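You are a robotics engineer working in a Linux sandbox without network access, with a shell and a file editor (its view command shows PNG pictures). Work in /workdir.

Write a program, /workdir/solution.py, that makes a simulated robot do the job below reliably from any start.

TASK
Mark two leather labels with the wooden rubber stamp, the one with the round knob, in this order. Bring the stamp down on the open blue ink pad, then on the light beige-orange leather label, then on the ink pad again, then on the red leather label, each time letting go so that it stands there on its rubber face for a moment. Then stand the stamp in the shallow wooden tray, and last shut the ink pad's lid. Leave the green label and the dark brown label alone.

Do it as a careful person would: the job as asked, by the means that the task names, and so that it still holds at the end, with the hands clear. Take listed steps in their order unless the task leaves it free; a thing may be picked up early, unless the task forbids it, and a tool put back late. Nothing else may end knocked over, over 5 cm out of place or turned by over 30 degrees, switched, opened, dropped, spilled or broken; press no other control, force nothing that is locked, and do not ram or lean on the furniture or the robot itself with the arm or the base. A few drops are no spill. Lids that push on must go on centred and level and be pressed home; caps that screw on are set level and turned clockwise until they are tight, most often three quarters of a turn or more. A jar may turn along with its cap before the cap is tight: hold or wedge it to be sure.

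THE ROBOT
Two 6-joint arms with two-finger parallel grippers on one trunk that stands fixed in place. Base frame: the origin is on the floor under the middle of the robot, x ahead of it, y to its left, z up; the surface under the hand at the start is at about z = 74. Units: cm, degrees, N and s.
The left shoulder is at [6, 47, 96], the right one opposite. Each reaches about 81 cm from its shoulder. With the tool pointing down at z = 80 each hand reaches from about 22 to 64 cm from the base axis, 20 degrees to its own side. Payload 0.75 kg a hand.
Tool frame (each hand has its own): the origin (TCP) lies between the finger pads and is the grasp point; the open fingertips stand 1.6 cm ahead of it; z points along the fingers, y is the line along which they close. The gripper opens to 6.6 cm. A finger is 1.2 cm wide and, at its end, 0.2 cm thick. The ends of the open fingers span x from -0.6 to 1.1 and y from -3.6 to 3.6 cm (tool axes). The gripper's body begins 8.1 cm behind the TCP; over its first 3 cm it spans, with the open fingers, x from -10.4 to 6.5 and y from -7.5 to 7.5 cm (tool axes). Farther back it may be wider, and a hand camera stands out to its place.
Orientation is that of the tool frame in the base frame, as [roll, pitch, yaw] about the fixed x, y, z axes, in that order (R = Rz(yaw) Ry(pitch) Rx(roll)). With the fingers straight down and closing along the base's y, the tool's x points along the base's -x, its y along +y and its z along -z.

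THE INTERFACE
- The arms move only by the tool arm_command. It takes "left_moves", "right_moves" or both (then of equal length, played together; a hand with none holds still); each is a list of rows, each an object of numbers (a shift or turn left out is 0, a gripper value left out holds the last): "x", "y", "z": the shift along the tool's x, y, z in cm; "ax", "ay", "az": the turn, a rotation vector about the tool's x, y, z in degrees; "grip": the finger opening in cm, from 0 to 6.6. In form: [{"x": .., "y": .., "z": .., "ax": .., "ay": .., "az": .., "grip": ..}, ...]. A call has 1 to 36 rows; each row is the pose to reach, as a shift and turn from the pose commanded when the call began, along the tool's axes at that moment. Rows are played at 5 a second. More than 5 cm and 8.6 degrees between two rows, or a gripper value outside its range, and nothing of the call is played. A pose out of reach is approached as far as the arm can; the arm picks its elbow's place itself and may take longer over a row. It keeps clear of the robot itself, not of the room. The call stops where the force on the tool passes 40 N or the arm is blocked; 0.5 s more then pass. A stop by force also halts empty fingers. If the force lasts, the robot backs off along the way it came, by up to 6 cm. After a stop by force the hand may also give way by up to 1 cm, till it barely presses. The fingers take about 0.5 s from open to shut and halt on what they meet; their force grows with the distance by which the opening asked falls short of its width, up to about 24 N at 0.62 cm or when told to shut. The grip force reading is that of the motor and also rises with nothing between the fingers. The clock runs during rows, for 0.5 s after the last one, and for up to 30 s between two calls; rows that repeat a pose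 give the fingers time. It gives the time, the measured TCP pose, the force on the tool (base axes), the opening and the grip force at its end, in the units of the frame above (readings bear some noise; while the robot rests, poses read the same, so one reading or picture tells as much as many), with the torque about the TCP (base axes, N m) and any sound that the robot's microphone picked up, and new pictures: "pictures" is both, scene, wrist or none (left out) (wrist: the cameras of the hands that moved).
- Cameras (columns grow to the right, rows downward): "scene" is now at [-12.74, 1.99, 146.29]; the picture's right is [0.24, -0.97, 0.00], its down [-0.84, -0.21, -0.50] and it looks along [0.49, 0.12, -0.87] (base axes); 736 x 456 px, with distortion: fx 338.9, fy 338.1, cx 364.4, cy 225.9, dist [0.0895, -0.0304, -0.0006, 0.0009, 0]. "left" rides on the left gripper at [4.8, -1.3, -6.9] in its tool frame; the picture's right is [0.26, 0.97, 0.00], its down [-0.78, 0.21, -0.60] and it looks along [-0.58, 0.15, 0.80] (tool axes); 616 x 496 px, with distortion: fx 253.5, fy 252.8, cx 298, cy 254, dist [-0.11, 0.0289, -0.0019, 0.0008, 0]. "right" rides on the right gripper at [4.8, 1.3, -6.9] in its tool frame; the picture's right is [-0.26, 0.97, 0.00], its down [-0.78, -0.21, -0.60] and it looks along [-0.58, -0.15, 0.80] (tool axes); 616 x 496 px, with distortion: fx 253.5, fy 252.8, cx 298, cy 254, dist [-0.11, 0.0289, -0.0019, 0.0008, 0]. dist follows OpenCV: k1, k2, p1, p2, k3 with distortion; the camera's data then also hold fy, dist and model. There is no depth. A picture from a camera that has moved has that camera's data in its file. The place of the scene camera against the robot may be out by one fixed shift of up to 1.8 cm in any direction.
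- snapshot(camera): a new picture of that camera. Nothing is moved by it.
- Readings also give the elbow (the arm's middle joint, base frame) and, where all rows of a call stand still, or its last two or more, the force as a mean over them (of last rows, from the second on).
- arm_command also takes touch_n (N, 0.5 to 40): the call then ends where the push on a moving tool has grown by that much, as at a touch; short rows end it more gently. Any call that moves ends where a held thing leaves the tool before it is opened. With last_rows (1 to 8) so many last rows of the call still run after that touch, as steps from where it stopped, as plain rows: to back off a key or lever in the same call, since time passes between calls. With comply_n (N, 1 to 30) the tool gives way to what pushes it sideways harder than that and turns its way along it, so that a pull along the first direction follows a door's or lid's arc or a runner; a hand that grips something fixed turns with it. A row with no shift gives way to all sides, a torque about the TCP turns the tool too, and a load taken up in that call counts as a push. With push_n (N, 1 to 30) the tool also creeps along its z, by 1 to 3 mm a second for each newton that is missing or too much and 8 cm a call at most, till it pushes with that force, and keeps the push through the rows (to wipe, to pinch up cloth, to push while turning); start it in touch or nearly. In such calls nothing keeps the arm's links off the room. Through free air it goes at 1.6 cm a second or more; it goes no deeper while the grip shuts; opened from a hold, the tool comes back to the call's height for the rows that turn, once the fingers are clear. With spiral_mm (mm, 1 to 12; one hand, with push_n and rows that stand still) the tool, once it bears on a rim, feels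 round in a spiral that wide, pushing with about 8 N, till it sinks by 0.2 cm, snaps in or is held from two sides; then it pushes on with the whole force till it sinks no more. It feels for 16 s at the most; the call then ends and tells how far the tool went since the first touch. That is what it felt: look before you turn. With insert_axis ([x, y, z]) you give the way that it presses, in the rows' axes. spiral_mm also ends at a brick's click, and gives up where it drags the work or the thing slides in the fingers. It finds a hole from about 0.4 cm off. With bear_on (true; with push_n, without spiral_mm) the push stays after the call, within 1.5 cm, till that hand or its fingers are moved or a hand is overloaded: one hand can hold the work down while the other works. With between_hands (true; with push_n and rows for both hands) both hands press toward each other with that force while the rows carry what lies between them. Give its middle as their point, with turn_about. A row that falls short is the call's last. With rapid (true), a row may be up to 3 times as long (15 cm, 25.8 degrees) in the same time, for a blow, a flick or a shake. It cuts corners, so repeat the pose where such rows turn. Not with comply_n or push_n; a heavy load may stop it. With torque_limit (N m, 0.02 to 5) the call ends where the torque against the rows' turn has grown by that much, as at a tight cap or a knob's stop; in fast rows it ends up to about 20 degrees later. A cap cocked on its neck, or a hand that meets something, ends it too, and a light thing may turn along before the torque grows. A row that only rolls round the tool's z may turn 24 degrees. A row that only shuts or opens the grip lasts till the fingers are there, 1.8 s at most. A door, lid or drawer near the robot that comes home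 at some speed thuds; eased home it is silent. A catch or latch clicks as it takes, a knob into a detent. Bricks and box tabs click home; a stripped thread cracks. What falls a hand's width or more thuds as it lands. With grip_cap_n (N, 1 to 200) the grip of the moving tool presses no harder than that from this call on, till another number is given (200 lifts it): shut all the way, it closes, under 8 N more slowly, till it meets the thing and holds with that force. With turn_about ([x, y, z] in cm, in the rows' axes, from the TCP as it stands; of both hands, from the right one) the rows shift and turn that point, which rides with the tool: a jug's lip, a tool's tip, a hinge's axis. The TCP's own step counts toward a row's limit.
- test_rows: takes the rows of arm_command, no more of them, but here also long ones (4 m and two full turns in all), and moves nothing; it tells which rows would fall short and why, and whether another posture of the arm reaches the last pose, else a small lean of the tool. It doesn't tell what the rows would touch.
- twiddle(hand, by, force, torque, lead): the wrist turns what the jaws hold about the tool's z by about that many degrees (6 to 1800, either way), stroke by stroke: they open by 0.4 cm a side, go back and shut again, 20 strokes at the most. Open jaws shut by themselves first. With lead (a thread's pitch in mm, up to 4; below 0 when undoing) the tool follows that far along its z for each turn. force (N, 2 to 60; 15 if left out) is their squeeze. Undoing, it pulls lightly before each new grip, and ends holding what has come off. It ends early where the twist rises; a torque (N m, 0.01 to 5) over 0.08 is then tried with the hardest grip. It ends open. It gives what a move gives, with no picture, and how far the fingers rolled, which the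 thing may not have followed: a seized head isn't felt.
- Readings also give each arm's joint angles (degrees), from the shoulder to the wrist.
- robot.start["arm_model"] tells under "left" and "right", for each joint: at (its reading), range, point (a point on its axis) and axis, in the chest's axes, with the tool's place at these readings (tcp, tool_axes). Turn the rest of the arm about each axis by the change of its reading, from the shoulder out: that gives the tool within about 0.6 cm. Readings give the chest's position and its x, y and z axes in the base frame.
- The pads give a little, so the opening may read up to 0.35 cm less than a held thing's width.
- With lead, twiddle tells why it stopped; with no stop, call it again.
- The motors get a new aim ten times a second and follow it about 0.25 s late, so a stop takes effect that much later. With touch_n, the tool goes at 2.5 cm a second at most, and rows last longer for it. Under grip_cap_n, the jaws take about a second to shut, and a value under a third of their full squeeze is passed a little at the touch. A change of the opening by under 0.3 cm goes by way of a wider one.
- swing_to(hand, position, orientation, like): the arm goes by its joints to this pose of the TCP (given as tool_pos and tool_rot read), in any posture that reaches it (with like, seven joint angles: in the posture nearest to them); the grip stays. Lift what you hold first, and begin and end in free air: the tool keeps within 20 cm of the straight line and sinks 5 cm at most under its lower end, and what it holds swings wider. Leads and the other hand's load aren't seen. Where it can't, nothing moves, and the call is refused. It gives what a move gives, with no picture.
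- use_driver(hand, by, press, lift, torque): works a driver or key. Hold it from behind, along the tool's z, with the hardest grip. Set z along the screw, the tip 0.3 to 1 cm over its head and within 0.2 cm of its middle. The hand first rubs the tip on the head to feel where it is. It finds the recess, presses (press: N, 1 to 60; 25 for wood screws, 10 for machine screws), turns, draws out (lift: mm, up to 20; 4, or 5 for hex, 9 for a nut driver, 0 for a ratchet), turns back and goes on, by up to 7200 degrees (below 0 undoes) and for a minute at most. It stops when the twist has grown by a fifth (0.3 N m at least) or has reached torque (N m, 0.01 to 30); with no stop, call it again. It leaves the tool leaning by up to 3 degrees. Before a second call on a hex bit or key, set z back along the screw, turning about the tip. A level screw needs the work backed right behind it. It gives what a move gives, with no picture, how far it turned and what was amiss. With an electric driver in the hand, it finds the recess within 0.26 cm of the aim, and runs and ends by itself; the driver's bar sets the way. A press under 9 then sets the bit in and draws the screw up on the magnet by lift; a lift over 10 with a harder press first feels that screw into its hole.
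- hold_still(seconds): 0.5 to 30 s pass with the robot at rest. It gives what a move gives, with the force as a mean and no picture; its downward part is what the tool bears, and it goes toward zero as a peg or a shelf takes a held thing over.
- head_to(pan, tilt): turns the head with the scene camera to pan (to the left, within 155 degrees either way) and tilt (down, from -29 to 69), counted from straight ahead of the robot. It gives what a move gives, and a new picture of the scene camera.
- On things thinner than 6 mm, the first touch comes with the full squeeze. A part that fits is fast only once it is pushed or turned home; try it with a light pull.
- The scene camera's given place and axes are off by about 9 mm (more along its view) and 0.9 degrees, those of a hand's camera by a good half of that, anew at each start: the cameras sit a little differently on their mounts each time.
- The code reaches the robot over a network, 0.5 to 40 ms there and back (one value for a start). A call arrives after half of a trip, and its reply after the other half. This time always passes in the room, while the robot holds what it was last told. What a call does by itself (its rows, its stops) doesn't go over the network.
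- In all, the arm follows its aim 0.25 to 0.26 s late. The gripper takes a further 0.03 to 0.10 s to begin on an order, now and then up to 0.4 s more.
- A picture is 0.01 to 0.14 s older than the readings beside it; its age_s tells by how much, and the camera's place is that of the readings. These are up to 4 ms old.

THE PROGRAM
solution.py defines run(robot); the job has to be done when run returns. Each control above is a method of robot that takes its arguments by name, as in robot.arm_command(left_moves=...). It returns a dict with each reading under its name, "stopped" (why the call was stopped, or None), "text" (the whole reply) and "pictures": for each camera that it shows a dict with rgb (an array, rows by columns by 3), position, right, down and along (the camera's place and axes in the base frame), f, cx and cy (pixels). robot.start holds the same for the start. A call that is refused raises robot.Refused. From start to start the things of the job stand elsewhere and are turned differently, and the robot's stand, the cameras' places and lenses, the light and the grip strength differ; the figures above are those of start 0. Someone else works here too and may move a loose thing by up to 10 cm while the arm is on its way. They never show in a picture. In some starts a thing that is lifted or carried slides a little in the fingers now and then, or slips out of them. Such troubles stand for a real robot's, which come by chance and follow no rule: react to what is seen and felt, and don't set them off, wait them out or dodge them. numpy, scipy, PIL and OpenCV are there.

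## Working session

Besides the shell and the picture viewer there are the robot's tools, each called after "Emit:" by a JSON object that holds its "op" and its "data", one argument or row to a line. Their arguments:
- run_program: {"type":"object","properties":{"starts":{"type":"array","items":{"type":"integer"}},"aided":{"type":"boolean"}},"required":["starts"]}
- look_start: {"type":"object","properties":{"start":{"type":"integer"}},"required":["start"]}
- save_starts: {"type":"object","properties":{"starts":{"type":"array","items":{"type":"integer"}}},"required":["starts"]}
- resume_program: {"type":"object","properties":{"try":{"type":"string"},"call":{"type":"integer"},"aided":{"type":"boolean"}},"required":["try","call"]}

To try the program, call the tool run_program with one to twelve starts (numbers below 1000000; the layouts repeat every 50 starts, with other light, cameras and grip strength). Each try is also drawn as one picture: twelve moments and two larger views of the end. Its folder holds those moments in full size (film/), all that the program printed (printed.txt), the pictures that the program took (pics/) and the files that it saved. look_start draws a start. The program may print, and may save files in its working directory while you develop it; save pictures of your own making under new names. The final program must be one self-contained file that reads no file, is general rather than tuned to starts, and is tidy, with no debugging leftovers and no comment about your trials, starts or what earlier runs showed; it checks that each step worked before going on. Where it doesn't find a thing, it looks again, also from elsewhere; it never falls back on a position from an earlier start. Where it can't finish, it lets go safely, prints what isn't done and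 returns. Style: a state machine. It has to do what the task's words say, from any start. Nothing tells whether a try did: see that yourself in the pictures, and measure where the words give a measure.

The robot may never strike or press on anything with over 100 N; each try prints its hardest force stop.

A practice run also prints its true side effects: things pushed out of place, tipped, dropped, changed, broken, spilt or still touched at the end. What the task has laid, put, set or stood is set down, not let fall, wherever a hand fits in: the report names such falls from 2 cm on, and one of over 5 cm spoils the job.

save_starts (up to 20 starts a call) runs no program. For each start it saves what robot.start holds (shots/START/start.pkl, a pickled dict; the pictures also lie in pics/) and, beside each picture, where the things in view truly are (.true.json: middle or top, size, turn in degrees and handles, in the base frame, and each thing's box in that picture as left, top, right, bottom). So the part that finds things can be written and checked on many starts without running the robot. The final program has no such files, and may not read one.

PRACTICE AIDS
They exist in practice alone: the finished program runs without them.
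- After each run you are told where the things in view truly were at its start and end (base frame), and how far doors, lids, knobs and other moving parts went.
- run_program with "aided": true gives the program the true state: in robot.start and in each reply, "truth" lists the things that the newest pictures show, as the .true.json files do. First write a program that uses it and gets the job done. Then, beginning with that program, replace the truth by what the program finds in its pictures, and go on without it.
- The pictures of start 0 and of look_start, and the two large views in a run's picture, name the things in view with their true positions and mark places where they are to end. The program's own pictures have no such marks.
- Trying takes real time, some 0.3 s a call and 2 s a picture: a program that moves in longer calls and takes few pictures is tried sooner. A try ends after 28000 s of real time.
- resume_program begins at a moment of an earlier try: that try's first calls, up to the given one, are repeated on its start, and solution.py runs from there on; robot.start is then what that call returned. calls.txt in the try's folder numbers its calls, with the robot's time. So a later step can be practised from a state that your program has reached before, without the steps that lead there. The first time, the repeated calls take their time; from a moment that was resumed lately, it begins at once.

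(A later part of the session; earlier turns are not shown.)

Emit:
{"op": "run_program", "data": {
  "starts": [820014,820064,820005,820006,820012,820018,820020,820028,820033,820035,820038,820045]
}}

```text
start 820014: the program ran to its end; ended at 238 s after 184 calls; force stops 0; side effects: none; picture: runs/037_start820014/film.png
truly, at the start (base frame, cm): rubber stamp middle [43.7, -4.1, 77.9], turned 4.0 degrees; ink pad middle [41.4, 9.4, 74.6], turned -180.0 degrees; leather label middle [46.2, 27.8, 74.2], turned -138.0 degrees; leather label middle [53.9, -4.8, 74.2], turned -168.0 degrees; label tray top [29.7, 32.3, 74.5], turned 139.0 degrees; ink pad lid middle [41.5, 3.7, 78.7], turned to 115.0 degrees (shut 0.0, open 115.0); row counter clear key middle [55.6, 31.6, 76.0], slid to -0.0 (shut 0.0, open 0.2); row counter plus key middle [55.6, 34.6, 76.0], slid to -0.0 (shut 0.0, open 0.2); row counter middle [57.5, 33.3, 74.9], turned -90.0 degrees; leather label middle [47.0, 44.3, 74.2], turned -90.0 degrees; label tray middle [29.7, 32.3, 74.7], turned 139.0 degrees; pale yarn ball middle [59.0, 47.8, 78.0], turned -90.0 degrees; mobile phone middle [59.5, 20.8, 74.4], turned -73.0 degrees; leather label middle [31.0, 14.3, 74.2], turned -90.0 degrees; crochet hook middle [74.5, 33.3, 82.4], turned 136.0 degrees; granny square middle [60.0, -18.0, 74.3], its own corners [[52.1, -15.0, 74.3], [57.0, -25.9, 74.3], [67.9, -21.1, 74.3], [63.0, -10.1, 74.3]], 100% lying open
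truly, at the end (base frame, cm): rubber stamp middle [30.1, 31.8, 78.4], turned 51.0 degrees; ink pad middle [41.4, 9.5, 74.6], turned -180.0 degrees; leather label middle [46.2, 27.8, 74.2], turned -138.0 degrees; leather label middle [53.9, -4.8, 74.2], turned -168.0 degrees; label tray top [29.7, 32.3, 74.5], turned 139.0 degrees; ink pad lid middle [41.4, 9.7, 75.5], turned to -0.0 degrees (shut 0.0, open 115.0); leather label middle [47.0, 44.3, 74.2], turned -90.0 degrees; label tray middle [29.7, 32.3, 74.7], turned 139.0 degrees; yarn scale tare button middle [53.8, -56.4, 75.9], slid to -0.0 (shut 0.0, open 0.2); stitch chart middle [38.5, 68.2, 74.0], its own corners [[30.5, 75.5, 74.0], [30.6, 60.9, 74.0], [46.4, 61.0, 74.0], [46.3, 75.6, 74.0]], 100% lying open; pale yarn ball middle [59.0, 47.8, 78.0], turned -90.0 degrees; row counter plus key middle [55.6, 34.6, 76.0], slid to -0.0 (shut 0.0, open 0.2); bead bowl middle [58.0, -34.0, 76.6], turned -90.0 degrees; mottled yarn ball middle [61.4, 56.6, 78.3], turned -90.0 degrees; row counter middle [57.5, 33.3, 74.9], turned -90.0 degrees; yarn scale middle [63.0, -52.0, 74.9], turned -97.0 degrees
truly, parts that move: ink pad lid turns from 0 (shut) to 115 (open) degrees: 115 at the start, -0 to 115 on the way, -0 at the end; row counter clear key slides from 0 (shut) to 2 (open) mm: -0 at the start, -0 to -0 on the way, -0 at the end; row counter plus key slides from 0 (shut) to 2 (open) mm: -0 at the start, -0 to -0 on the way, -0 at the end; yarn scale tare button slides from 0 (shut) to 2 (open) mm: -0 at the start, -0 to -0 on the way, -0 at the end
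The stamp stood on the pad.
The stamp stood on the beige label.
The stamp stood on the pad.
The stamp stood on the red label.
The stamp stood in the tray.
The ink pad's lid is shut.
The job is done.
looks 50 calls 184 real 405

start 820064: the program ran to its end; ended at 225 s after 184 calls; force stops 0; side effects: ink pad was pushed out of place; picture: runs/037_start820064/film.png
truly, at the start (base frame, cm): rubber stamp middle [43.7, -4.1, 77.9], turned 4.0 degrees; ink pad middle [41.4, 9.4, 74.6], turned -180.0 degrees; leather label middle [46.2, 27.8, 74.2], turned -138.0 degrees; leather label middle [53.9, -4.8, 74.2], turned -168.0 degrees; label tray top [29.7, 32.3, 74.5], turned 139.0 degrees; ink pad lid middle [41.4, 3.7, 78.7], turned to 115.0 degrees (shut 0.0, open 115.0); label tray middle [29.7, 32.3, 74.7], turned 139.0 degrees; leather label middle [31.0, 14.3, 74.2], turned -90.0 degrees; row counter clear key middle [55.6, 31.6, 76.0], slid to -0.0 (shut 0.0, open 0.2); leather label middle [47.0, 44.3, 74.2], turned -90.0 degrees; row counter plus key middle [55.6, 34.6, 76.0], slid to -0.0 (shut 0.0, open 0.2); row counter middle [57.5, 33.3, 74.9], turned -90.0 degrees; mobile phone middle [59.5, 20.8, 74.4], turned -73.0 degrees; pale yarn ball middle [59.0, 47.8, 78.0], turned -90.0 degrees; care card middle [56.5, 6.3, 74.0], turned -103.0 degrees; pale yarn ball middle [68.4, 45.0, 78.0], turned -90.0 degrees
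truly, at the end (base frame, cm): rubber stamp middle [29.9, 32.4, 78.4], turned 45.0 degrees; ink pad middle [36.8, 4.0, 74.6], turned -178.0 degrees; leather label middle [46.2, 27.8, 74.2], turned -138.0 degrees; leather label middle [53.9, -4.8, 74.2], turned -168.0 degrees; label tray top [29.7, 32.3, 74.5], turned 139.0 degrees; ink pad lid middle [36.7, 4.2, 75.5], turned to -0.0 degrees (shut 0.0, open 115.0); label tray middle [29.7, 32.3, 74.7], turned 139.0 degrees; leather label middle [47.0, 44.3, 74.2], turned -90.0 degrees; yarn scale tare button middle [53.8, -56.4, 75.9], slid to -0.0 (shut 0.0, open 0.2); pale yarn ball middle [59.0, 47.8, 78.0], turned -90.0 degrees; stitch chart middle [38.4, 68.2, 74.0], its own corners [[30.5, 75.5, 74.0], [30.6, 60.9, 74.0], [46.4, 61.0, 74.0], [46.3, 75.6, 74.0]], 100% lying open; row counter plus key middle [55.6, 34.6, 76.0], slid to -0.0 (shut 0.0, open 0.2); row counter clear key middle [55.6, 31.6, 76.0], slid to -0.0 (shut 0.0, open 0.2); bead bowl middle [58.0, -34.0, 76.6], turned -90.0 degrees; row counter middle [57.5, 33.3, 74.9], turned -90.0 degrees; mottled yarn ball middle [61.3, 56.6, 78.3], turned -90.0 degrees
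truly, parts that move: ink pad lid turns from 0 (shut) to 115 (open) degrees: 115 at the start, -0 to 115 on the way, -0 at the end; row counter clear key slides from 0 (shut) to 2 (open) mm: -0 at the start, -0 to -0 on the way, -0 at the end; row counter plus key slides from 0 (shut) to 2 (open) mm: -0 at the start, -0 to -0 on the way, -0 at the end; yarn scale tare button slides from 0 (shut) to 2 (open) mm: -0 at the start, -0 to -0 on the way, -0 at the end
The stamp stood on the pad.
The stamp stood on the beige label.
The stamp stood on the pad.
The stamp stood on the red label.
The stamp stood in the tray.
The ink pad's lid is shut.
The job is done.
looks 54 calls 184 real 392

start 820005: the program ran to its end; ended at 294 s after 198 calls; force stops 0; side effects: none; picture: runs/037_start820005/film.png
truly, at the start (base frame, cm): rubber stamp middle [25.7, -8.5, 77.9], turned -172.0 degrees; ink pad middle [33.0, -0.1, 74.6], turned -162.0 degrees; leather label middle [40.5, 21.0, 74.2], turned 79.0 degrees; leather label middle [39.0, -24.6, 74.2], turned -137.0 degrees; label tray top [29.7, 23.2, 74.5], turned 5.0 degrees; ink pad lid middle [34.8, -5.5, 78.7], turned to 115.0 degrees (shut 0.0, open 115.0); row counter plus key middle [49.0, 18.3, 76.0], slid to -0.0 (shut 0.0, open 0.2); row counter clear key middle [49.0, 15.3, 76.0], slid to -0.0 (shut 0.0, open 0.2); row counter middle [50.9, 17.0, 74.9], turned -90.0 degrees; label tray middle [29.7, 23.2, 74.7], turned 5.0 degrees; leather label middle [40.4, 28.0, 74.2], turned -90.0 degrees; mobile phone middle [52.9, 4.5, 74.4], turned -73.0 degrees; crochet hook middle [67.9, 17.0, 82.4], turned 136.0 degrees; leather label middle [24.4, -2.0, 74.2], turned -90.0 degrees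; crochet hook middle [68.4, 20.5, 82.5], turned 9.0 degrees; care card middle [49.9, -10.0, 74.0], turned -103.0 degrees
truly, at the end (base frame, cm): rubber stamp middle [30.0, 23.1, 78.4], turned -171.0 degrees; ink pad middle [33.0, -0.1, 74.6], turned -162.0 degrees; leather label middle [40.5, 21.0, 74.2], turned 79.0 degrees; leather label middle [39.0, -24.6, 74.2], turned -137.0 degrees; label tray top [29.7, 23.2, 74.5], turned 5.0 degrees; ink pad lid middle [33.0, 0.1, 75.5], turned to -0.0 degrees (shut 0.0, open 115.0); stitch chart middle [38.5, 58.2, 74.0], its own corners [[30.5, 65.5, 74.0], [30.6, 50.9, 74.0], [46.4, 51.0, 74.0], [46.3, 65.6, 74.0]], 100% lying open; leather label middle [40.4, 28.0, 74.2], turned -90.0 degrees; crochet hook middle [39.5, 67.7, 75.4], turned -8.0 degrees; label tray middle [29.7, 23.2, 74.7], turned 5.0 degrees; pale yarn ball middle [59.0, 37.8, 78.0], turned -90.0 degrees; yarn ball middle [39.5, 72.0, 78.8], turned -90.0 degrees; bead bowl middle [58.0, -44.0, 76.6], turned -90.0 degrees; mottled yarn ball middle [61.4, 46.6, 78.3], turned -90.0 degrees; stoneware plate middle [39.7, 72.1, 75.3], turned -90.0 degrees; yarn scale tare button middle [53.8, -66.4, 75.9], slid to -0.0 (shut 0.0, open 0.2)
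truly, parts that move: ink pad lid turns from 0 (shut) to 115 (open) degrees: 115 at the start, -0 to 115 on the way, -0 at the end; row counter plus key slides from 0 (shut) to 2 (open) mm: -0 at the start, -0 to -0 on the way, -0 at the end; row counter clear key slides from 0 (shut) to 2 (open) mm: -0 at the start, -0 to -0 on the way, -0 at the end; yarn scale tare button slides from 0 (shut) to 2 (open) mm: -0 at the start, -0 to -0 on the way, -0 at the end
The stamp stood on the pad.
The stamp stood on the beige label.
The stamp stood on the pad.
The stamp stood on the red label.
HAND_OVER: the stamp is not between the fingers
HAND_OVER: the stamp is not between the fingers
The stamp stood in the tray.
The ink pad's lid is shut.
The job is done.
looks 58 calls 198 real 488

start 820006: the program ran to its end; ended at 229 s after 185 calls; force stops 0; side effects: none; picture: runs/037_start820006/film.png
truly, at the start (base frame, cm): rubber stamp middle [35.8, -4.0, 77.9], turned -144.0 degrees; ink pad middle [49.1, 7.9, 74.6], turned -120.0 degrees; leather label middle [50.3, 27.2, 74.2], turned 137.0 degrees; leather label middle [62.2, -11.8, 74.2], turned 75.0 degrees; label tray top [39.5, 27.8, 74.5], turned 104.0 degrees; ink pad lid middle [54.0, 5.0, 78.7], turned to 115.0 degrees (shut 0.0, open 115.0); leather label middle [36.0, 8.6, 74.2], turned -90.0 degrees; label tray middle [39.5, 27.8, 74.7], turned 104.0 degrees; row counter clear key middle [60.6, 25.9, 76.0], slid to -0.0 (shut 0.0, open 0.2); row counter plus key middle [60.6, 28.9, 76.0], slid to -0.0 (shut 0.0, open 0.2); leather label middle [52.0, 38.6, 74.2], turned -90.0 degrees; row counter middle [62.5, 27.6, 74.9], turned -90.0 degrees; care card middle [61.5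, 0.6, 74.0], turned -103.0 degrees; mobile phone middle [64.5, 15.1, 74.4], turned -73.0 degrees; pale yarn ball middle [64.0, 42.8, 78.0], turned -90.0 degrees; granny square middle [65.0, -23.0, 74.3], its own corners [[57.1, -20.0, 74.3], [62.0, -30.9, 74.3], [72.9, -26.1, 74.3], [68.0, -15.1, 74.3]], 100% lying open
truly, at the end (base frame, cm): rubber stamp middle [40.5, 28.0, 78.4], turned -64.0 degrees; ink pad middle [49.1, 7.9, 74.6], turned -120.0 degrees; leather label middle [50.3, 27.2, 74.2], turned 137.0 degrees; leather label middle [62.2, -11.8, 74.2], turned 75.0 degrees; label tray top [39.5, 27.8, 74.5], turned 104.0 degrees; ink pad lid middle [48.9, 8.0, 75.5], turned to -0.0 degrees (shut 0.0, open 115.0); label tray middle [39.5, 27.8, 74.7], turned 104.0 degrees; leather label middle [52.0, 38.6, 74.2], turned -90.0 degrees; stitch chart middle [43.5, 63.2, 74.0], its own corners [[35.5, 70.5, 74.0], [35.6, 55.9, 74.0], [51.4, 56.0, 74.0], [51.3, 70.6, 74.0]], 100% lying open; yarn scale tare button middle [58.8, -61.4, 75.9], slid to -0.0 (shut 0.0, open 0.2); pale yarn ball middle [64.0, 42.8, 78.0], turned -90.0 degrees; crochet hook middle [44.5, 72.7, 75.4], turned -8.0 degrees; bead bowl middle [63.0, -39.0, 76.6], turned -90.0 degrees; yarn ball middle [44.5, 76.9, 78.8], turned -90.0 degrees; row counter plus key middle [60.6, 28.9, 76.0], slid to -0.0 (shut 0.0, open 0.2); mottled yarn ball middle [66.4, 51.6, 78.3], turned -90.0 degrees
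truly, parts that move: ink pad lid turns from 0 (shut) to 115 (open) degrees: 115 at the start, -0 to 115 on the way, -0 at the end; row counter clear key slides from 0 (shut) to 2 (open) mm: -0 at the start, -0 to -0 on the way, -0 at the end; row counter plus key slides from 0 (shut) to 2 (open) mm: -0 at the start, -0 to -0 on the way, -0 at the end; yarn scale tare button slides from 0 (shut) to 2 (open) mm: -0 at the start, -0 to -0 on the way, -0 at the end; press ram slides from 0 (shut) to 50 (open) mm: -0 at the start, -0 to -0 on the way, -0 at the end
The stamp stood on the pad.
The stamp stood on the beige label.
The stamp stood on the pad.
The stamp stood on the red label.
The stamp stood in the tray.
The ink pad's lid is shut.
The job is done.
looks 52 calls 185 real 409

start 820012: the program ran to its end; ended at 203 s after 169 calls; force stops 0; side effects: none; picture: runs/037_start820012/film.png
truly, at the start (base frame, cm): rubber stamp middle [29.5, -7.3, 77.9], turned -167.0 degrees; ink pad middle [35.4, 11.6, 74.6], turned 115.0 degrees; leather label middle [44.9, 33.6, 74.2], turned -80.0 degrees; leather label middle [54.3, -5.5, 74.2], turned 27.0 degrees; label tray top [32.5, 31.2, 74.5], turned -67.0 degrees; ink pad lid middle [30.3, 9.2, 78.7], turned to 115.0 degrees (shut 0.0, open 115.0); leather label middle [26.0, 13.1, 74.2], turned -90.0 degrees; row counter plus key middle [50.6, 33.4, 76.0], slid to -0.0 (shut 0.0, open 0.2); row counter clear key middle [50.6, 30.4, 76.0], slid to -0.0 (shut 0.0, open 0.2); row counter middle [52.5, 32.1, 74.9], turned -90.0 degrees; care card middle [51.5, 5.1, 74.0], turned -103.0 degrees; pale yarn ball middle [54.0, 47.8, 78.0], turned -90.0 degrees; leather label middle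 [42.0, 43.1, 74.2], turned -90.0 degrees; label tray middle [32.5, 31.2, 74.7], turned -67.0 degrees; crochet hook middle [69.5, 32.1, 82.4], turned 136.0 degrees; crochet hook middle [70.0, 35.6, 82.5], turned 6.0 degrees
truly, at the end (base frame, cm): rubber stamp middle [32.3, 31.1, 78.4], turned -137.0 degrees; ink pad middle [35.4, 11.6, 74.6], turned 115.0 degrees; leather label middle [44.9, 33.6, 74.2], turned -80.0 degrees; leather label middle [54.3, -5.5, 74.2], turned 27.0 degrees; label tray top [32.5, 31.2, 74.5], turned -67.0 degrees; ink pad lid middle [35.6, 11.7, 75.5], turned to -0.0 degrees (shut 0.0, open 115.0); leather label middle [42.0, 43.1, 74.2], turned -90.0 degrees; label tray middle [32.5, 31.2, 74.7], turned -67.0 degrees; pale yarn ball middle [54.0, 47.8, 78.0], turned -90.0 degrees; yarn scale tare button middle [48.8, -56.4, 75.9], slid to -0.0 (shut 0.0, open 0.2); row counter plus key middle [50.6, 33.4, 76.0], slid to -0.0 (shut 0.0, open 0.2); bead bowl middle [53.0, -34.0, 76.6], turned -90.0 degrees; mottled yarn ball middle [56.3, 56.6, 78.3], turned -90.0 degrees; stitch chart middle [33.4, 68.2, 74.0], its own corners [[25.5, 75.5, 74.0], [25.6, 60.9, 74.0], [41.4, 61.0, 74.0], [41.3, 75.6, 74.0]], 100% lying open; row counter middle [52.5, 32.1, 74.9], turned -90.0 degrees; yarn scale middle [58.0, -52.0, 74.9], turned -97.0 degrees
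truly, parts that move: ink pad lid turns from 0 (shut) to 115 (open) degrees: 115 at the start, -0 to 115 on the way, -0 at the end; row counter plus key slides from 0 (shut) to 2 (open) mm: -0 at the start, -0 to -0 on the way, -0 at the end; row counter clear key slides from 0 (shut) to 2 (open) mm: -0 at the start, -0 to -0 on the way, -0 at the end; yarn scale tare button slides from 0 (shut) to 2 (open) mm: -0 at the start, -0 to -0 on the way, -0 at the end; winder zero key slides from 0 (shut) to 2 (open) mm: -0 at the start, -0 to -0 on the way, -0 at the end; press ram slides from 0 (shut) to 50 (open) mm: -0 at the start, -0 to -0 on the way, -0 at the end; winder crank turns from 0 (shut) to 360 (open) degrees: -0 at the start, -0 to -0 on the way, -0 at the end
The stamp stood on the pad.
The stamp stood on the beige label.
The stamp stood on the pad.
The stamp stood on the red label.
The stamp stood in the tray.
The ink pad's lid is shut.
The job is done.
looks 48 calls 169 real 349

start 820018: the program ran to its end; ended at 269 s after 219 calls; force stops 0; side effects: none; picture: runs/037_start820018/film.png
truly, at the start (base frame, cm): rubber stamp middle [44.9, -9.5, 77.9], turned 56.0 degrees; ink pad middle [38.7, 6.8, 74.6], turned 124.0 degrees; leather label middle [43.3, 26.7, 74.2], turned 110.0 degrees; leather label middle [36.6, -22.0, 74.2], turned -21.0 degrees; label tray top [34.8, 25.2, 74.5], turned -94.0 degrees; ink pad lid middle [34.0, 3.6, 78.7], turned to 115.0 degrees (shut 0.0, open 115.0); leather label middle [45.0, 33.0, 74.2], turned -90.0 degrees; row counter plus key middle [53.6, 23.3, 76.0], slid to -0.0 (shut 0.0, open 0.2); row counter clear key middle [53.6, 20.3, 76.0], slid to -0.0 (shut 0.0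, open 0.2); row counter middle [55.5, 22.0, 74.9], turned -90.0 degrees; label tray middle [34.8, 25.2, 74.7], turned -94.0 degrees; pale yarn ball middle [64.0, 42.8, 78.0], turned -90.0 degrees; crochet hook middle [73.0, 25.5, 82.5], turned 9.0 degrees; crochet hook middle [72.5, 22.0, 82.4], turned 136.0 degrees; yarn scale middle [68.0, -57.0, 74.9], turned -97.0 degrees; mottled yarn ball middle [66.4, 51.6, 78.3], turned -90.0 degrees
truly, at the end (base frame, cm): rubber stamp middle [34.9, 25.1, 78.4], turned -94.0 degrees; ink pad middle [38.7, 6.8, 74.6], turned 124.0 degrees; leather label middle [43.3, 26.7, 74.2], turned 110.0 degrees; leather label middle [36.6, -22.0, 74.2], turned -21.0 degrees; label tray top [34.8, 25.2, 74.5], turned -94.0 degrees; ink pad lid middle [38.9, 6.9, 75.5], turned to -0.0 degrees (shut 0.0, open 115.0); leather label middle [45.0, 33.0, 74.2], turned -90.0 degrees; label tray middle [34.8, 25.2, 74.7], turned -94.0 degrees; stitch chart middle [43.5, 63.2, 74.0], its own corners [[35.5, 70.5, 74.0], [35.6, 55.9, 74.0], [51.4, 56.0, 74.0], [51.3, 70.6, 74.0]], 100% lying open; pale yarn ball middle [64.0, 42.8, 78.0], turned -90.0 degrees; crochet hook middle [44.5, 72.7, 75.4], turned -8.0 degrees; row counter plus key middle [53.6, 23.3, 76.0], slid to -0.0 (shut 0.0, open 0.2); bead bowl middle [63.0, -39.0, 76.6], turned -90.0 degrees; yarn scale tare button middle [58.8, -61.4, 75.9], slid to -0.0 (shut 0.0, open 0.2); yarn ball middle [44.5, 76.9, 78.8], turned -90.0 degrees; mottled yarn ball middle [66.4, 51.6, 78.3], turned -90.0 degrees
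truly, parts that move: ink pad lid turns from 0 (shut) to 115 (open) degrees: 115 at the start, -0 to 115 on the way, -0 at the end; row counter plus key slides from 0 (shut) to 2 (open) mm: -0 at the start, -0 to -0 on the way, -0 at the end; row counter clear key slides from 0 (shut) to 2 (open) mm: -0 at the start, -0 to -0 on the way, -0 at the end; yarn scale tare button slides from 0 (shut) to 2 (open) mm: -0 at the start, -0 to -0 on the way, -0 at the end
LET_STAND: the stamp does not stand on the pad
The stamp stood on the pad.
The stamp stood on the beige label.
The stamp stood on the pad.
The stamp stood on the red label.
The stamp stood in the tray.
The ink pad's lid is shut.
The job is done.
looks 64 calls 219 real 473

start 820020: the program ran to its end; ended at 221 s after 175 calls; force stops 0; side effects: none; picture: runs/037_start820020/film.png
truly, at the start (base frame, cm): rubber stamp middle [46.4, -8.5, 77.9], turned -156.0 degrees; ink pad middle [46.4, 1.3, 74.6], turned 3.0 degrees; leather label middle [51.6, 29.5, 74.2], turned 6.0 degrees; leather label middle [55.2, -21.8, 74.2], turned -83.0 degrees; label tray top [47.9, 16.1, 74.5], turned -84.0 degrees; ink pad lid middle [46.1, 7.0, 78.7], turned to 115.0 degrees (shut 0.0, open 115.0); label tray middle [47.9, 16.1, 74.7], turned -84.0 degrees; leather label middle [36.0, 5.7, 74.2], turned -90.0 degrees; leather label middle [52.0, 35.7, 74.2], turned -90.0 degrees; row counter clear key middle [60.6, 23.0, 76.0], slid to -0.0 (shut 0.0, open 0.2); row counter plus key middle [60.6, 26.0, 76.0], slid to -0.0 (shut 0.0, open 0.2); row counter middle [62.5, 24.7, 74.9], turned -90.0 degrees; care card middle [61.5, -2.3, 74.0], turned -103.0 degrees; mobile phone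 middle [64.5, 12.2, 74.4], turned -73.0 degrees; granny square middle [65.0, -23.0, 74.3], its own corners [[57.1, -20.0, 74.3], [62.0, -30.9, 74.3], [72.9, -26.1, 74.3], [68.0, -15.1, 74.3]], 100% lying open; pale yarn ball middle [64.0, 42.8, 78.0], turned -90.0 degrees
truly, at the end (base frame, cm): rubber stamp middle [48.8, 16.1, 78.4], turned 93.0 degrees; ink pad middle [46.4, 1.3, 74.6], turned 3.0 degrees; leather label middle [51.6, 29.5, 74.2], turned 6.0 degrees; leather label middle [55.2, -21.8, 74.2], turned -83.0 degrees; label tray top [48.8, 16.1, 74.5], turned -84.0 degrees; ink pad lid middle [46.4, 1.1, 75.5], turned to -0.0 degrees (shut 0.0, open 115.0); stitch chart middle [43.5, 63.2, 74.0], its own corners [[35.5, 70.5, 74.0], [35.6, 55.9, 74.0], [51.4, 56.0, 74.0], [51.3, 70.6, 74.0]], 100% lying open; leather label middle [52.0, 35.7, 74.2], turned -90.0 degrees; pale yarn ball middle [64.0, 42.8, 78.0], turned -90.0 degrees; crochet hook middle [44.5, 72.7, 75.4], turned -8.0 degrees; yarn scale tare button middle [58.8, -61.4, 75.9], slid to -0.0 (shut 0.0, open 0.2); bead bowl middle [63.0, -39.0, 76.6], turned -90.0 degrees; yarn ball middle [44.5, 76.9, 78.8], turned -90.0 degrees; mottled yarn ball middle [66.4, 51.6, 78.3], turned -90.0 degrees; row counter plus key middle [60.6, 26.0, 76.0], slid to -0.0 (shut 0.0, open 0.2); stoneware plate middle [44.7, 77.1, 75.3], turned -90.0 degrees
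truly, parts that move: ink pad lid turns from 0 (shut) to 115 (open) degrees: 115 at the start, -0 to 115 on the way, -0 at the end; row counter clear key slides from 0 (shut) to 2 (open) mm: -0 at the start, -0 to -0 on the way, -0 at the end; row counter plus key slides from 0 (shut) to 2 (open) mm: -0 at the start, -0 to -0 on the way, -0 at the end; yarn scale tare button slides from 0 (shut) to 2 (open) mm: -0 at the start, -0 to -0 on the way, -0 at the end
The stamp stood on the pad.
The stamp stood on the beige label.
The stamp stood on the pad.
The stamp stood on the red label.
The stamp stood in the tray.
The ink pad's lid is shut.
The job is done.
looks 53 calls 175 real 378

start 820028: the program ran to its end; ended at 210 s after 169 calls; force stops 0; side effects: none; picture: runs/037_start820028/film.png
truly, at the start (base frame, cm): rubber stamp middle [36.1, -17.7, 77.9], turned 6.0 degrees; ink pad middle [39.6, 3.0, 74.6], turned 80.0 degrees; leather label middle [46.3, 21.0, 74.2], turned 107.0 degrees; leather label middle [46.7, -16.7, 74.2], turned -27.0 degrees; label tray top [33.7, 21.0, 74.5], turned -60.0 degrees; ink pad lid middle [34.0, 4.0, 78.7], turned to 115.0 degrees (shut 0.0, open 115.0); row counter plus key middle [52.4, 23.3, 76.0], slid to -0.0 (shut 0.0, open 0.2); row counter clear key middle [52.4, 20.3, 76.0], slid to -0.0 (shut 0.0, open 0.2); leather label middle [43.8, 33.0, 74.2], turned -90.0 degrees; row counter middle [54.3, 22.0, 74.9], turned -90.0 degrees; label tray middle [33.7, 21.0, 74.7], turned -60.0 degrees; care card middle [53.3, -5.0, 74.0], turned -103.0 degrees; pale yarn ball middle [59.0, 42.8, 78.0], turned -90.0 degrees; leather label middle [27.8, 3.0, 74.2], turned -90.0 degrees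; mobile phone middle [56.3, 9.5, 74.4], turned -73.0 degrees; granny square middle [60.0, -23.0, 74.3], its own corners [[52.1, -20.0, 74.3], [57.0, -30.9, 74.3], [67.9, -26.0, 74.3], [63.0, -15.1, 74.3]], 100% lying open
truly, at the end (base frame, cm): rubber stamp middle [32.1, 20.1, 78.4], turned -60.0 degrees; ink pad middle [34.5, 0.0, 74.6], turned 83.0 degrees; leather label middle [46.3, 20.9, 74.2], turned 107.0 degrees; leather label middle [46.5, -16.8, 74.2], turned -27.0 degrees; label tray top [33.7, 21.0, 74.5], turned -60.0 degrees; ink pad lid middle [34.7, 0.0, 75.5], turned to -0.0 degrees (shut 0.0, open 115.0); leather label middle [43.8, 33.0, 74.2], turned -90.0 degrees; stitch chart middle [38.4, 63.2, 74.0], its own corners [[30.5, 70.5, 74.0], [30.6, 55.9, 74.0], [46.4, 56.0, 74.0], [46.3, 70.6, 74.0]], 100% lying open; pale yarn ball middle [59.0, 42.8, 78.0], turned -90.0 degrees; bead bowl middle [58.0, -39.0, 76.6], turned -90.0 degrees; yarn scale tare button middle [53.8, -61.4, 75.9], slid to -0.0 (shut 0.0, open 0.2); label tray middle [33.7, 21.0, 74.7], turned -60.0 degrees; mottled yarn ball middle [61.3, 51.6, 78.3], turned -90.0 degrees; crochet hook middle [39.5, 72.7, 75.4], turned -8.0 degrees; row counter plus key middle [52.4, 23.3, 76.0], slid to -0.0 (shut 0.0, open 0.2); yarn ball middle [39.5, 77.0, 78.8], turned -90.0 degrees
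truly, parts that move: ink pad lid turns from 0 (shut) to 115 (open) degrees: 115 at the start, -0 to 115 on the way, -0 at the end; row counter plus key slides from 0 (shut) to 2 (open) mm: -0 at the start, -0 to -0 on the way, -0 at the end; row counter clear key slides from 0 (shut) to 2 (open) mm: -0 at the start, -0 to -0 on the way, -0 at the end; yarn scale tare button slides from 0 (shut) to 2 (open) mm: -0 at the start, -0 to -0 on the way, -0 at the end
The stamp stood on the pad.
The stamp stood on the beige label.
The stamp stood on the pad.
The stamp stood on the red label.
The stamp stood in the tray.
The ink pad's lid is shut.
The job is done.
looks 46 calls 169 real 375

start 820033: the program ran to its end; ended at 227 s after 181 calls; force stops 0; side effects: none; picture: runs/037_start820033/film.png
truly, at the start (base frame, cm): rubber stamp middle [35.3, -8.1, 77.9], turned 46.0 degrees; ink pad middle [38.8, 3.8, 74.6], turned 92.0 degrees; leather label middle [46.5, 34.5, 74.2], turned -109.0 degrees; leather label middle [46.0, -18.0, 74.2], turned -166.0 degrees; label tray top [32.9, 26.3, 74.5], turned 144.0 degrees; ink pad lid middle [33.1, 3.6, 78.7], turned to 115.0 degrees (shut 0.0, open 115.0); label tray middle [32.9, 26.3, 74.7], turned 144.0 degrees; care card middle [50.0, 0.0, 74.0], turned -103.0 degrees; row counter plus key middle [49.1, 28.3, 76.0], slid to -0.0 (shut 0.0, open 0.2); row counter clear key middle [49.1, 25.3, 76.0], slid to -0.0 (shut 0.0, open 0.2); leather label middle [40.5, 38.0, 74.2], turned -90.0 degrees; row counter middle [51.0, 27.0, 74.9], turned -90.0 degrees; granny square middle [60.0, -18.0, 74.3], its own corners [[52.1, -15.0, 74.3], [57.0, -25.9, 74.3], [67.9, -21.1, 74.3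], [63.0, -10.1, 74.3]], 100% lying open; mobile phone middle [53.0, 14.5, 74.4], turned -73.0 degrees; leather label middle [24.5, 8.0, 74.2], turned -90.0 degrees; bead bowl middle [58.0, -34.0, 76.6], turned -90.0 degrees
truly, at the end (base frame, cm): rubber stamp middle [32.9, 26.5, 78.4], turned 145.0 degrees; ink pad middle [38.8, 3.8, 74.6], turned 92.0 degrees; leather label middle [46.5, 34.5, 74.2], turned -109.0 degrees; leather label middle [46.0, -18.0, 74.2], turned -166.0 degrees; label tray top [32.9, 26.3, 74.5], turned 144.0 degrees; ink pad lid middle [39.0, 3.8, 75.5], turned to -0.0 degrees (shut 0.0, open 115.0); leather label middle [40.5, 38.0, 74.2], turned -90.0 degrees; label tray middle [32.9, 26.3, 74.7], turned 144.0 degrees; yarn scale tare button middle [53.8, -56.4, 75.9], slid to -0.0 (shut 0.0, open 0.2); row counter plus key middle [49.1, 28.3, 76.0], slid to -0.0 (shut 0.0, open 0.2); pale yarn ball middle [59.0, 47.8, 78.0], turned -90.0 degrees; stitch chart middle [38.5, 68.2, 74.0], its own corners [[30.5, 75.5, 74.0], [30.6, 60.9, 74.0], [46.4, 61.0, 74.0], [46.3, 75.6, 74.0]], 100% lying open; row counter clear key middle [49.1, 25.3, 76.0], slid to -0.0 (shut 0.0, open 0.2); row counter middle [51.0, 27.0, 74.9], turned -90.0 degrees; bead bowl middle [58.0, -34.0, 76.6], turned -90.0 degrees; mottled yarn ball middle [61.4, 56.6, 78.3], turned -90.0 degrees
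truly, parts that move: ink pad lid turns from 0 (shut) to 115 (open) degrees: 115 at the start, -0 to 115 on the way, -0 at the end; row counter plus key slides from 0 (shut) to 2 (open) mm: -0 at the start, -0 to -0 on the way, -0 at the end; row counter clear key slides from 0 (shut) to 2 (open) mm: -0 at the start, -0 to -0 on the way, -0 at the end; yarn scale tare button slides from 0 (shut) to 2 (open) mm: -0 at the start, -0 to -0 on the way, -0 at the end
The stamp stood on the pad.
The stamp stood on the beige label.
The stamp stood on the pad.
The stamp stood on the red label.
The stamp stood in the tray.
The ink pad's lid is shut.
The job is done.
looks 51 calls 181 real 376

start 820035: the program ran to its end; ended at 216 s after 193 calls; force stops 0; side effects: none; picture: runs/037_start820035/film.png
truly, at the start (base frame, cm): rubber stamp middle [41.6, 0.1, 77.9], turned 90.0 degrees; ink pad middle [39.0, 10.9, 74.6], turned 111.0 degrees; leather label middle [49.7, 25.8, 74.2], turned -72.0 degrees; leather label middle [40.3, -16.8, 74.2], turned 49.0 degrees; label tray top [32.2, 27.0, 74.5], turned 88.0 degrees; ink pad lid middle [33.7, 8.9, 78.7], turned to 115.0 degrees (shut 0.0, open 115.0); row counter plus key middle [55.6, 29.8, 76.0], slid to -0.0 (shut 0.0, open 0.2); leather label middle [47.0, 39.5, 74.2], turned -90.0 degrees; row counter clear key middle [55.6, 26.8, 76.0], slid to -0.0 (shut 0.0, open 0.2); pale yarn ball middle [59.0, 42.8, 78.0], turned -90.0 degrees; row counter middle [57.5, 28.5, 74.9], turned -90.0 degrees; label tray middle [32.2, 27.0, 74.7], turned 88.0 degrees; leather label middle [31.0, 9.5, 74.2], turned -90.0 degrees; mottled yarn ball middle [61.4, 51.6, 78.3], turned -90.0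 degrees; pale yarn ball middle [68.4, 40.0, 78.0], turned -90.0 degrees; crochet hook middle [74.5, 28.5, 82.4], turned 136.0 degrees
truly, at the end (base frame, cm): rubber stamp middle [33.1, 27.0, 78.4], turned 108.0 degrees; ink pad middle [39.0, 10.9, 74.6], turned 111.0 degrees; leather label middle [49.7, 25.8, 74.2], turned -72.0 degrees; leather label middle [40.3, -16.8, 74.2], turned 49.0 degrees; label tray top [32.2, 27.0, 74.5], turned 88.0 degrees; ink pad lid middle [39.2, 11.0, 75.5], turned to -0.0 degrees (shut 0.0, open 115.0); leather label middle [47.0, 39.5, 74.2], turned -90.0 degrees; label tray middle [32.2, 27.0, 74.7], turned 88.0 degrees; stitch chart middle [38.5, 63.2, 74.0], its own corners [[30.5, 70.5, 74.0], [30.6, 55.9, 74.0], [46.4, 56.0, 74.0], [46.3, 70.6, 74.0]], 100% lying open; pale yarn ball middle [59.0, 42.8, 78.0], turned -90.0 degrees; yarn scale tare button middle [53.8, -61.4, 75.9], slid to -0.0 (shut 0.0, open 0.2); bead bowl middle [58.0, -39.0, 76.6], turned -90.0 degrees; mottled yarn ball middle [61.4, 51.6, 78.3], turned -90.0 degrees; row counter plus key middle [55.6, 29.8, 76.0], slid to -0.0 (shut 0.0, open 0.2); crochet hook middle [39.5, 72.7, 75.4], turned -8.0 degrees; row counter clear key middle [55.6, 26.8, 76.0], slid to -0.0 (shut 0.0, open 0.2)
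truly, parts that move: ink pad lid turns from 0 (shut) to 115 (open) degrees: 115 at the start, -0 to 115 on the way, -0 at the end; row counter plus key slides from 0 (shut) to 2 (open) mm: -0 at the start, -0 to -0 on the way, -0 at the end; row counter clear key slides from 0 (shut) to 2 (open) mm: -0 at the start, -0 to -0 on the way, -0 at the end; yarn scale tare button slides from 0 (shut) to 2 (open) mm: -0 at the start, -0 to -0 on the way, -0 at the end
The stamp stood on the pad.
The stamp stood on the beige label.
The stamp stood on the pad.
The stamp stood on the red label.
The stamp stood in the tray.
The ink pad's lid is shut.
The job is done.
looks 55 calls 193 real 368

start 820038: the program ran to its end; ended at 232 s after 172 calls; force stops 0; side effects: none; picture: runs/037_start820038/film.png
truly, at the start (base frame, cm): rubber stamp middle [47.1, -10.8, 77.9], turned -128.0 degrees; ink pad middle [41.5, 6.2, 74.6], turned -90.0 degrees; leather label middle [51.1, 19.3, 74.2], turned -3.0 degrees; leather label middle [52.8, -22.6, 74.2], turned -3.0 degrees; label tray top [39.0, 24.5, 74.5], turned 128.0 degrees; ink pad lid middle [47.2, 6.2, 78.7], turned to 115.0 degrees (shut 0.0, open 115.0); label tray middle [39.0, 24.5, 74.7], turned 128.0 degrees; leather label middle [36.0, 4.5, 74.2], turned -90.0 degrees; leather label middle [52.0, 34.5, 74.2], turned -90.0 degrees; row counter clear key middle [60.6, 21.8, 76.0], slid to -0.0 (shut 0.0, open 0.2); row counter plus key middle [60.6, 24.8, 76.0], slid to -0.0 (shut 0.0, open 0.2); row counter middle [62.5, 23.5, 74.9], turned -90.0 degrees; care card middle [61.5, -3.5, 74.0], turned -103.0 degrees; granny square middle [65.0, -28.0, 74.3], its own corners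 [[57.1, -25.0, 74.3], [62.0, -35.9, 74.3], [72.9, -31.0, 74.3], [68.0, -20.1, 74.3]], 100% lying open; mobile phone middle [64.5, 11.0, 74.4], turned -73.0 degrees; pale yarn ball middle [64.0, 37.8, 78.0], turned -90.0 degrees
truly, at the end (base frame, cm): rubber stamp middle [39.2, 24.7, 78.4], turned -51.0 degrees; ink pad middle [41.5, 6.2, 74.6], turned -90.0 degrees; leather label middle [51.1, 19.3, 74.2], turned -3.0 degrees; leather label middle [52.8, -22.6, 74.2], turned -3.0 degrees; label tray top [39.0, 24.5, 74.5], turned 128.0 degrees; ink pad lid middle [41.3, 6.2, 75.5], turned to -0.0 degrees (shut 0.0, open 115.0); stitch chart middle [43.4, 58.2, 74.0], its own corners [[35.5, 65.5, 74.0], [35.6, 50.9, 74.0], [51.4, 51.0, 74.0], [51.3, 65.6, 74.0]], 100% lying open; label tray middle [39.0, 24.5, 74.7], turned 128.0 degrees; leather label middle [52.0, 34.5, 74.2], turned -90.0 degrees; crochet hook middle [44.5, 67.7, 75.4], turned -8.0 degrees; yarn ball middle [44.5, 72.0, 78.8], turned -90.0 degrees; stoneware plate middle [44.7, 72.1, 75.3], turned -90.0 degrees; pale yarn ball middle [64.0, 37.8, 78.0], turned -90.0 degrees; bead bowl middle [63.0, -44.0, 76.6], turned -90.0 degrees; mottled yarn ball middle [66.3, 46.6, 78.3], turned -90.0 degrees; yarn scale tare button middle [58.8, -66.4, 75.9], slid to -0.0 (shut 0.0, open 0.2)
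truly, parts that move: ink pad lid turns from 0 (shut) to 115 (open) degrees: 115 at the start, -0 to 115 on the way, -0 at the end; row counter clear key slides from 0 (shut) to 2 (open) mm: -0 at the start, -0 to -0 on the way, -0 at the end; row counter plus key slides from 0 (shut) to 2 (open) mm: -0 at the start, -0 to -0 on the way, -0 at the end; yarn scale tare button slides from 0 (shut) to 2 (open) mm: -0 at the start, -0 to -0 on the way, -0 at the end
The stamp stood on the pad.
The stamp stood on the beige label.
The stamp stood on the pad.
The stamp stood on the red label.
The stamp stood in the tray.
The ink pad's lid is shut.
The job is done.
looks 50 calls 172 real 421

start 820045: the program ran to its end; ended at 209 s after 168 calls; force stops 0; side effects: none; picture: runs/037_start820045/film.png
truly, at the start (base frame, cm): rubber stamp middle [36.0, -9.1, 77.9], turned 140.0 degrees; ink pad middle [30.9, 1.9, 74.6], turned 82.0 degrees; leather label middle [41.0, 19.0, 74.2], turned -90.0 degrees; leather label middle [38.9, -25.2, 74.2], turned 165.0 degrees; label tray top [32.1, 21.4, 74.5], turned 94.0 degrees; ink pad lid middle [25.3, 2.7, 78.7], turned to 115.0 degrees (shut 0.0, open 115.0); row counter clear key middle [48.6, 20.3, 76.0], slid to -0.0 (shut 0.0, open 0.2); row counter plus key middle [48.6, 23.3, 76.0], slid to -0.0 (shut 0.0, open 0.2); label tray middle [32.1, 21.4, 74.7], turned 94.0 degrees; row counter middle [50.5, 22.0, 74.9], turned -90.0 degrees; mobile phone middle [52.5, 9.5, 74.4], turned -73.0 degrees; leather label middle [40.0, 33.0, 74.2], turned -90.0 degrees; leather label middle [24.0, 3.0, 74.2], turned -90.0 degrees; care card middle [49.5, -5.0, 74.0], turned -103.0 degrees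; crochet hook middle [67.5, 22.0, 82.4], turned 136.0 degrees; crochet hook middle [68.0, 25.5, 82.5], turned 9.0 degrees
truly, at the end (base frame, cm): rubber stamp middle [32.4, 18.8, 78.4], turned 31.0 degrees; ink pad middle [30.9, 1.9, 74.6], turned 82.0 degrees; leather label middle [41.0, 19.0, 74.2], turned -90.0 degrees; leather label middle [38.9, -25.2, 74.2], turned 165.0 degrees; label tray top [32.1, 21.4, 74.5], turned 94.0 degrees; ink pad lid middle [31.1, 1.9, 75.5], turned to -0.0 degrees (shut 0.0, open 115.0); leather label middle [40.0, 33.0, 74.2], turned -90.0 degrees; stitch chart middle [38.4, 63.2, 74.0], its own corners [[30.5, 70.5, 74.0], [30.6, 55.9, 74.0], [46.4, 56.0, 74.0], [46.3, 70.6, 74.0]], 100% lying open; pale yarn ball middle [59.0, 42.8, 78.0], turned -90.0 degrees; label tray middle [32.1, 21.4, 74.7], turned 94.0 degrees; bead bowl middle [58.0, -39.0, 76.6], turned -90.0 degrees; yarn scale tare button middle [53.8, -61.4, 75.9], slid to -0.0 (shut 0.0, open 0.2); row counter plus key middle [48.6, 23.3, 76.0], slid to -0.0 (shut 0.0, open 0.2); mottled yarn ball middle [61.3, 51.6, 78.3], turned -90.0 degrees; crochet hook middle [39.5, 72.7, 75.4], turned -8.0 degrees; row counter clear key middle [48.6, 20.3, 76.0], slid to -0.0 (shut 0.0, open 0.2)
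truly, parts that move: ink pad lid turns from 0 (shut) to 115 (open) degrees: 115 at the start, -0 to 115 on the way, -0 at the end; row counter clear key slides from 0 (shut) to 2 (open) mm: -0 at the start, -0 to -0 on the way, -0 at the end; row counter plus key slides from 0 (shut) to 2 (open) mm: -0 at the start, -0 to -0 on the way, -0 at the end; yarn scale tare button slides from 0 (shut) to 2 (open) mm: -0 at the start, -0 to -0 on the way, -0 at the end
The stamp stood on the pad.
The stamp stood on the beige label.
The stamp stood on the pad.
The stamp stood on the red label.
The stamp stood in the tray.
The ink pad's lid is shut.
The job is done.
looks 47 calls 168 real 352
```

```bash
cd /workdir && ls runs | tail -30 && python sm.py 37 2>&1 | tail -60
```

```text
034_start44
034_start45
034_start46
034_start47
034_start48
034_start49
035_start810001
035_start810008
035_start810014
035_start810016
035_start810019
035_start810025
035_start810029
035_start810032
035_start810039
035_start810043
036_start810001
036_start810014
037_start820005
037_start820006
037_start820012
037_start820014
037_start820018
037_start820020
037_start820028
037_start820033
037_start820035
037_start820038
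037_start820045
037_start820064
820005 | p 0.1 y0, b 0.1 y0, p 0.1 y-0, r 0.4 y0, t 0.1 y3 | HO 
820006 | p 0.1 y0, b 0.1 y0, p 0.3 y0, r 0.1 y0, t 1.1 y13 | HO 
820012 | p 0.1 y2, b 0.4 y-1, p 0.3 y1, r 0.1 y-0, t 0.1 y-71  
820014 | p 0.0 y0, b 0.1 y1, p 0.1 y-0, r 0.1 y0, t 0.7 y-88 | HO   146 left hand out of reach, approached as far as the arm can: row 
820018 | p! 2.4 y0, p 0.2 y-0, b 0.2 y-1, p 0.2 y0, r 0.2 y0, t 0.1 y-0 | HO 
820020 | p 0.3 y0, b 0.1 y-1, p 0.2 y-0, r 0.1 y0, t 0.8 y-3 | HO 
820028 | p 0.1 y1, b 0.3 y-0, p 0.1 y-0, r 0.2 y0, t 1.8 y-2   43:pad jump 6.0
820033 | p 0.1 y-0, b 0.4 y0, p 0.0 y-0, r 0.2 y0, t 0.2 y1 | HO 
820035 | p 0.2 y2, b 0.4 y0, p 0.2 y0, r 0.2 y-0, t 0.9 y20 | HO 
820038 | p 0.2 y-1, b 0.2 y0, p 0.4 y-0, r 0.2 y0, t 0.4 y1 | HO 
820045 | p 0.1 y-3, b 0.0 y-1, p 0.1 y-0, r 0.0 y0, t 2.5 y-64  
820064 | p 0.1 y-0, b 0.2 y1, p 0.2 y0, r 0.2 y1, t 0.2 y85 | HO  51:pad jump 7.2  136 left hand out of reach, approached as far as the arm can: row 
```

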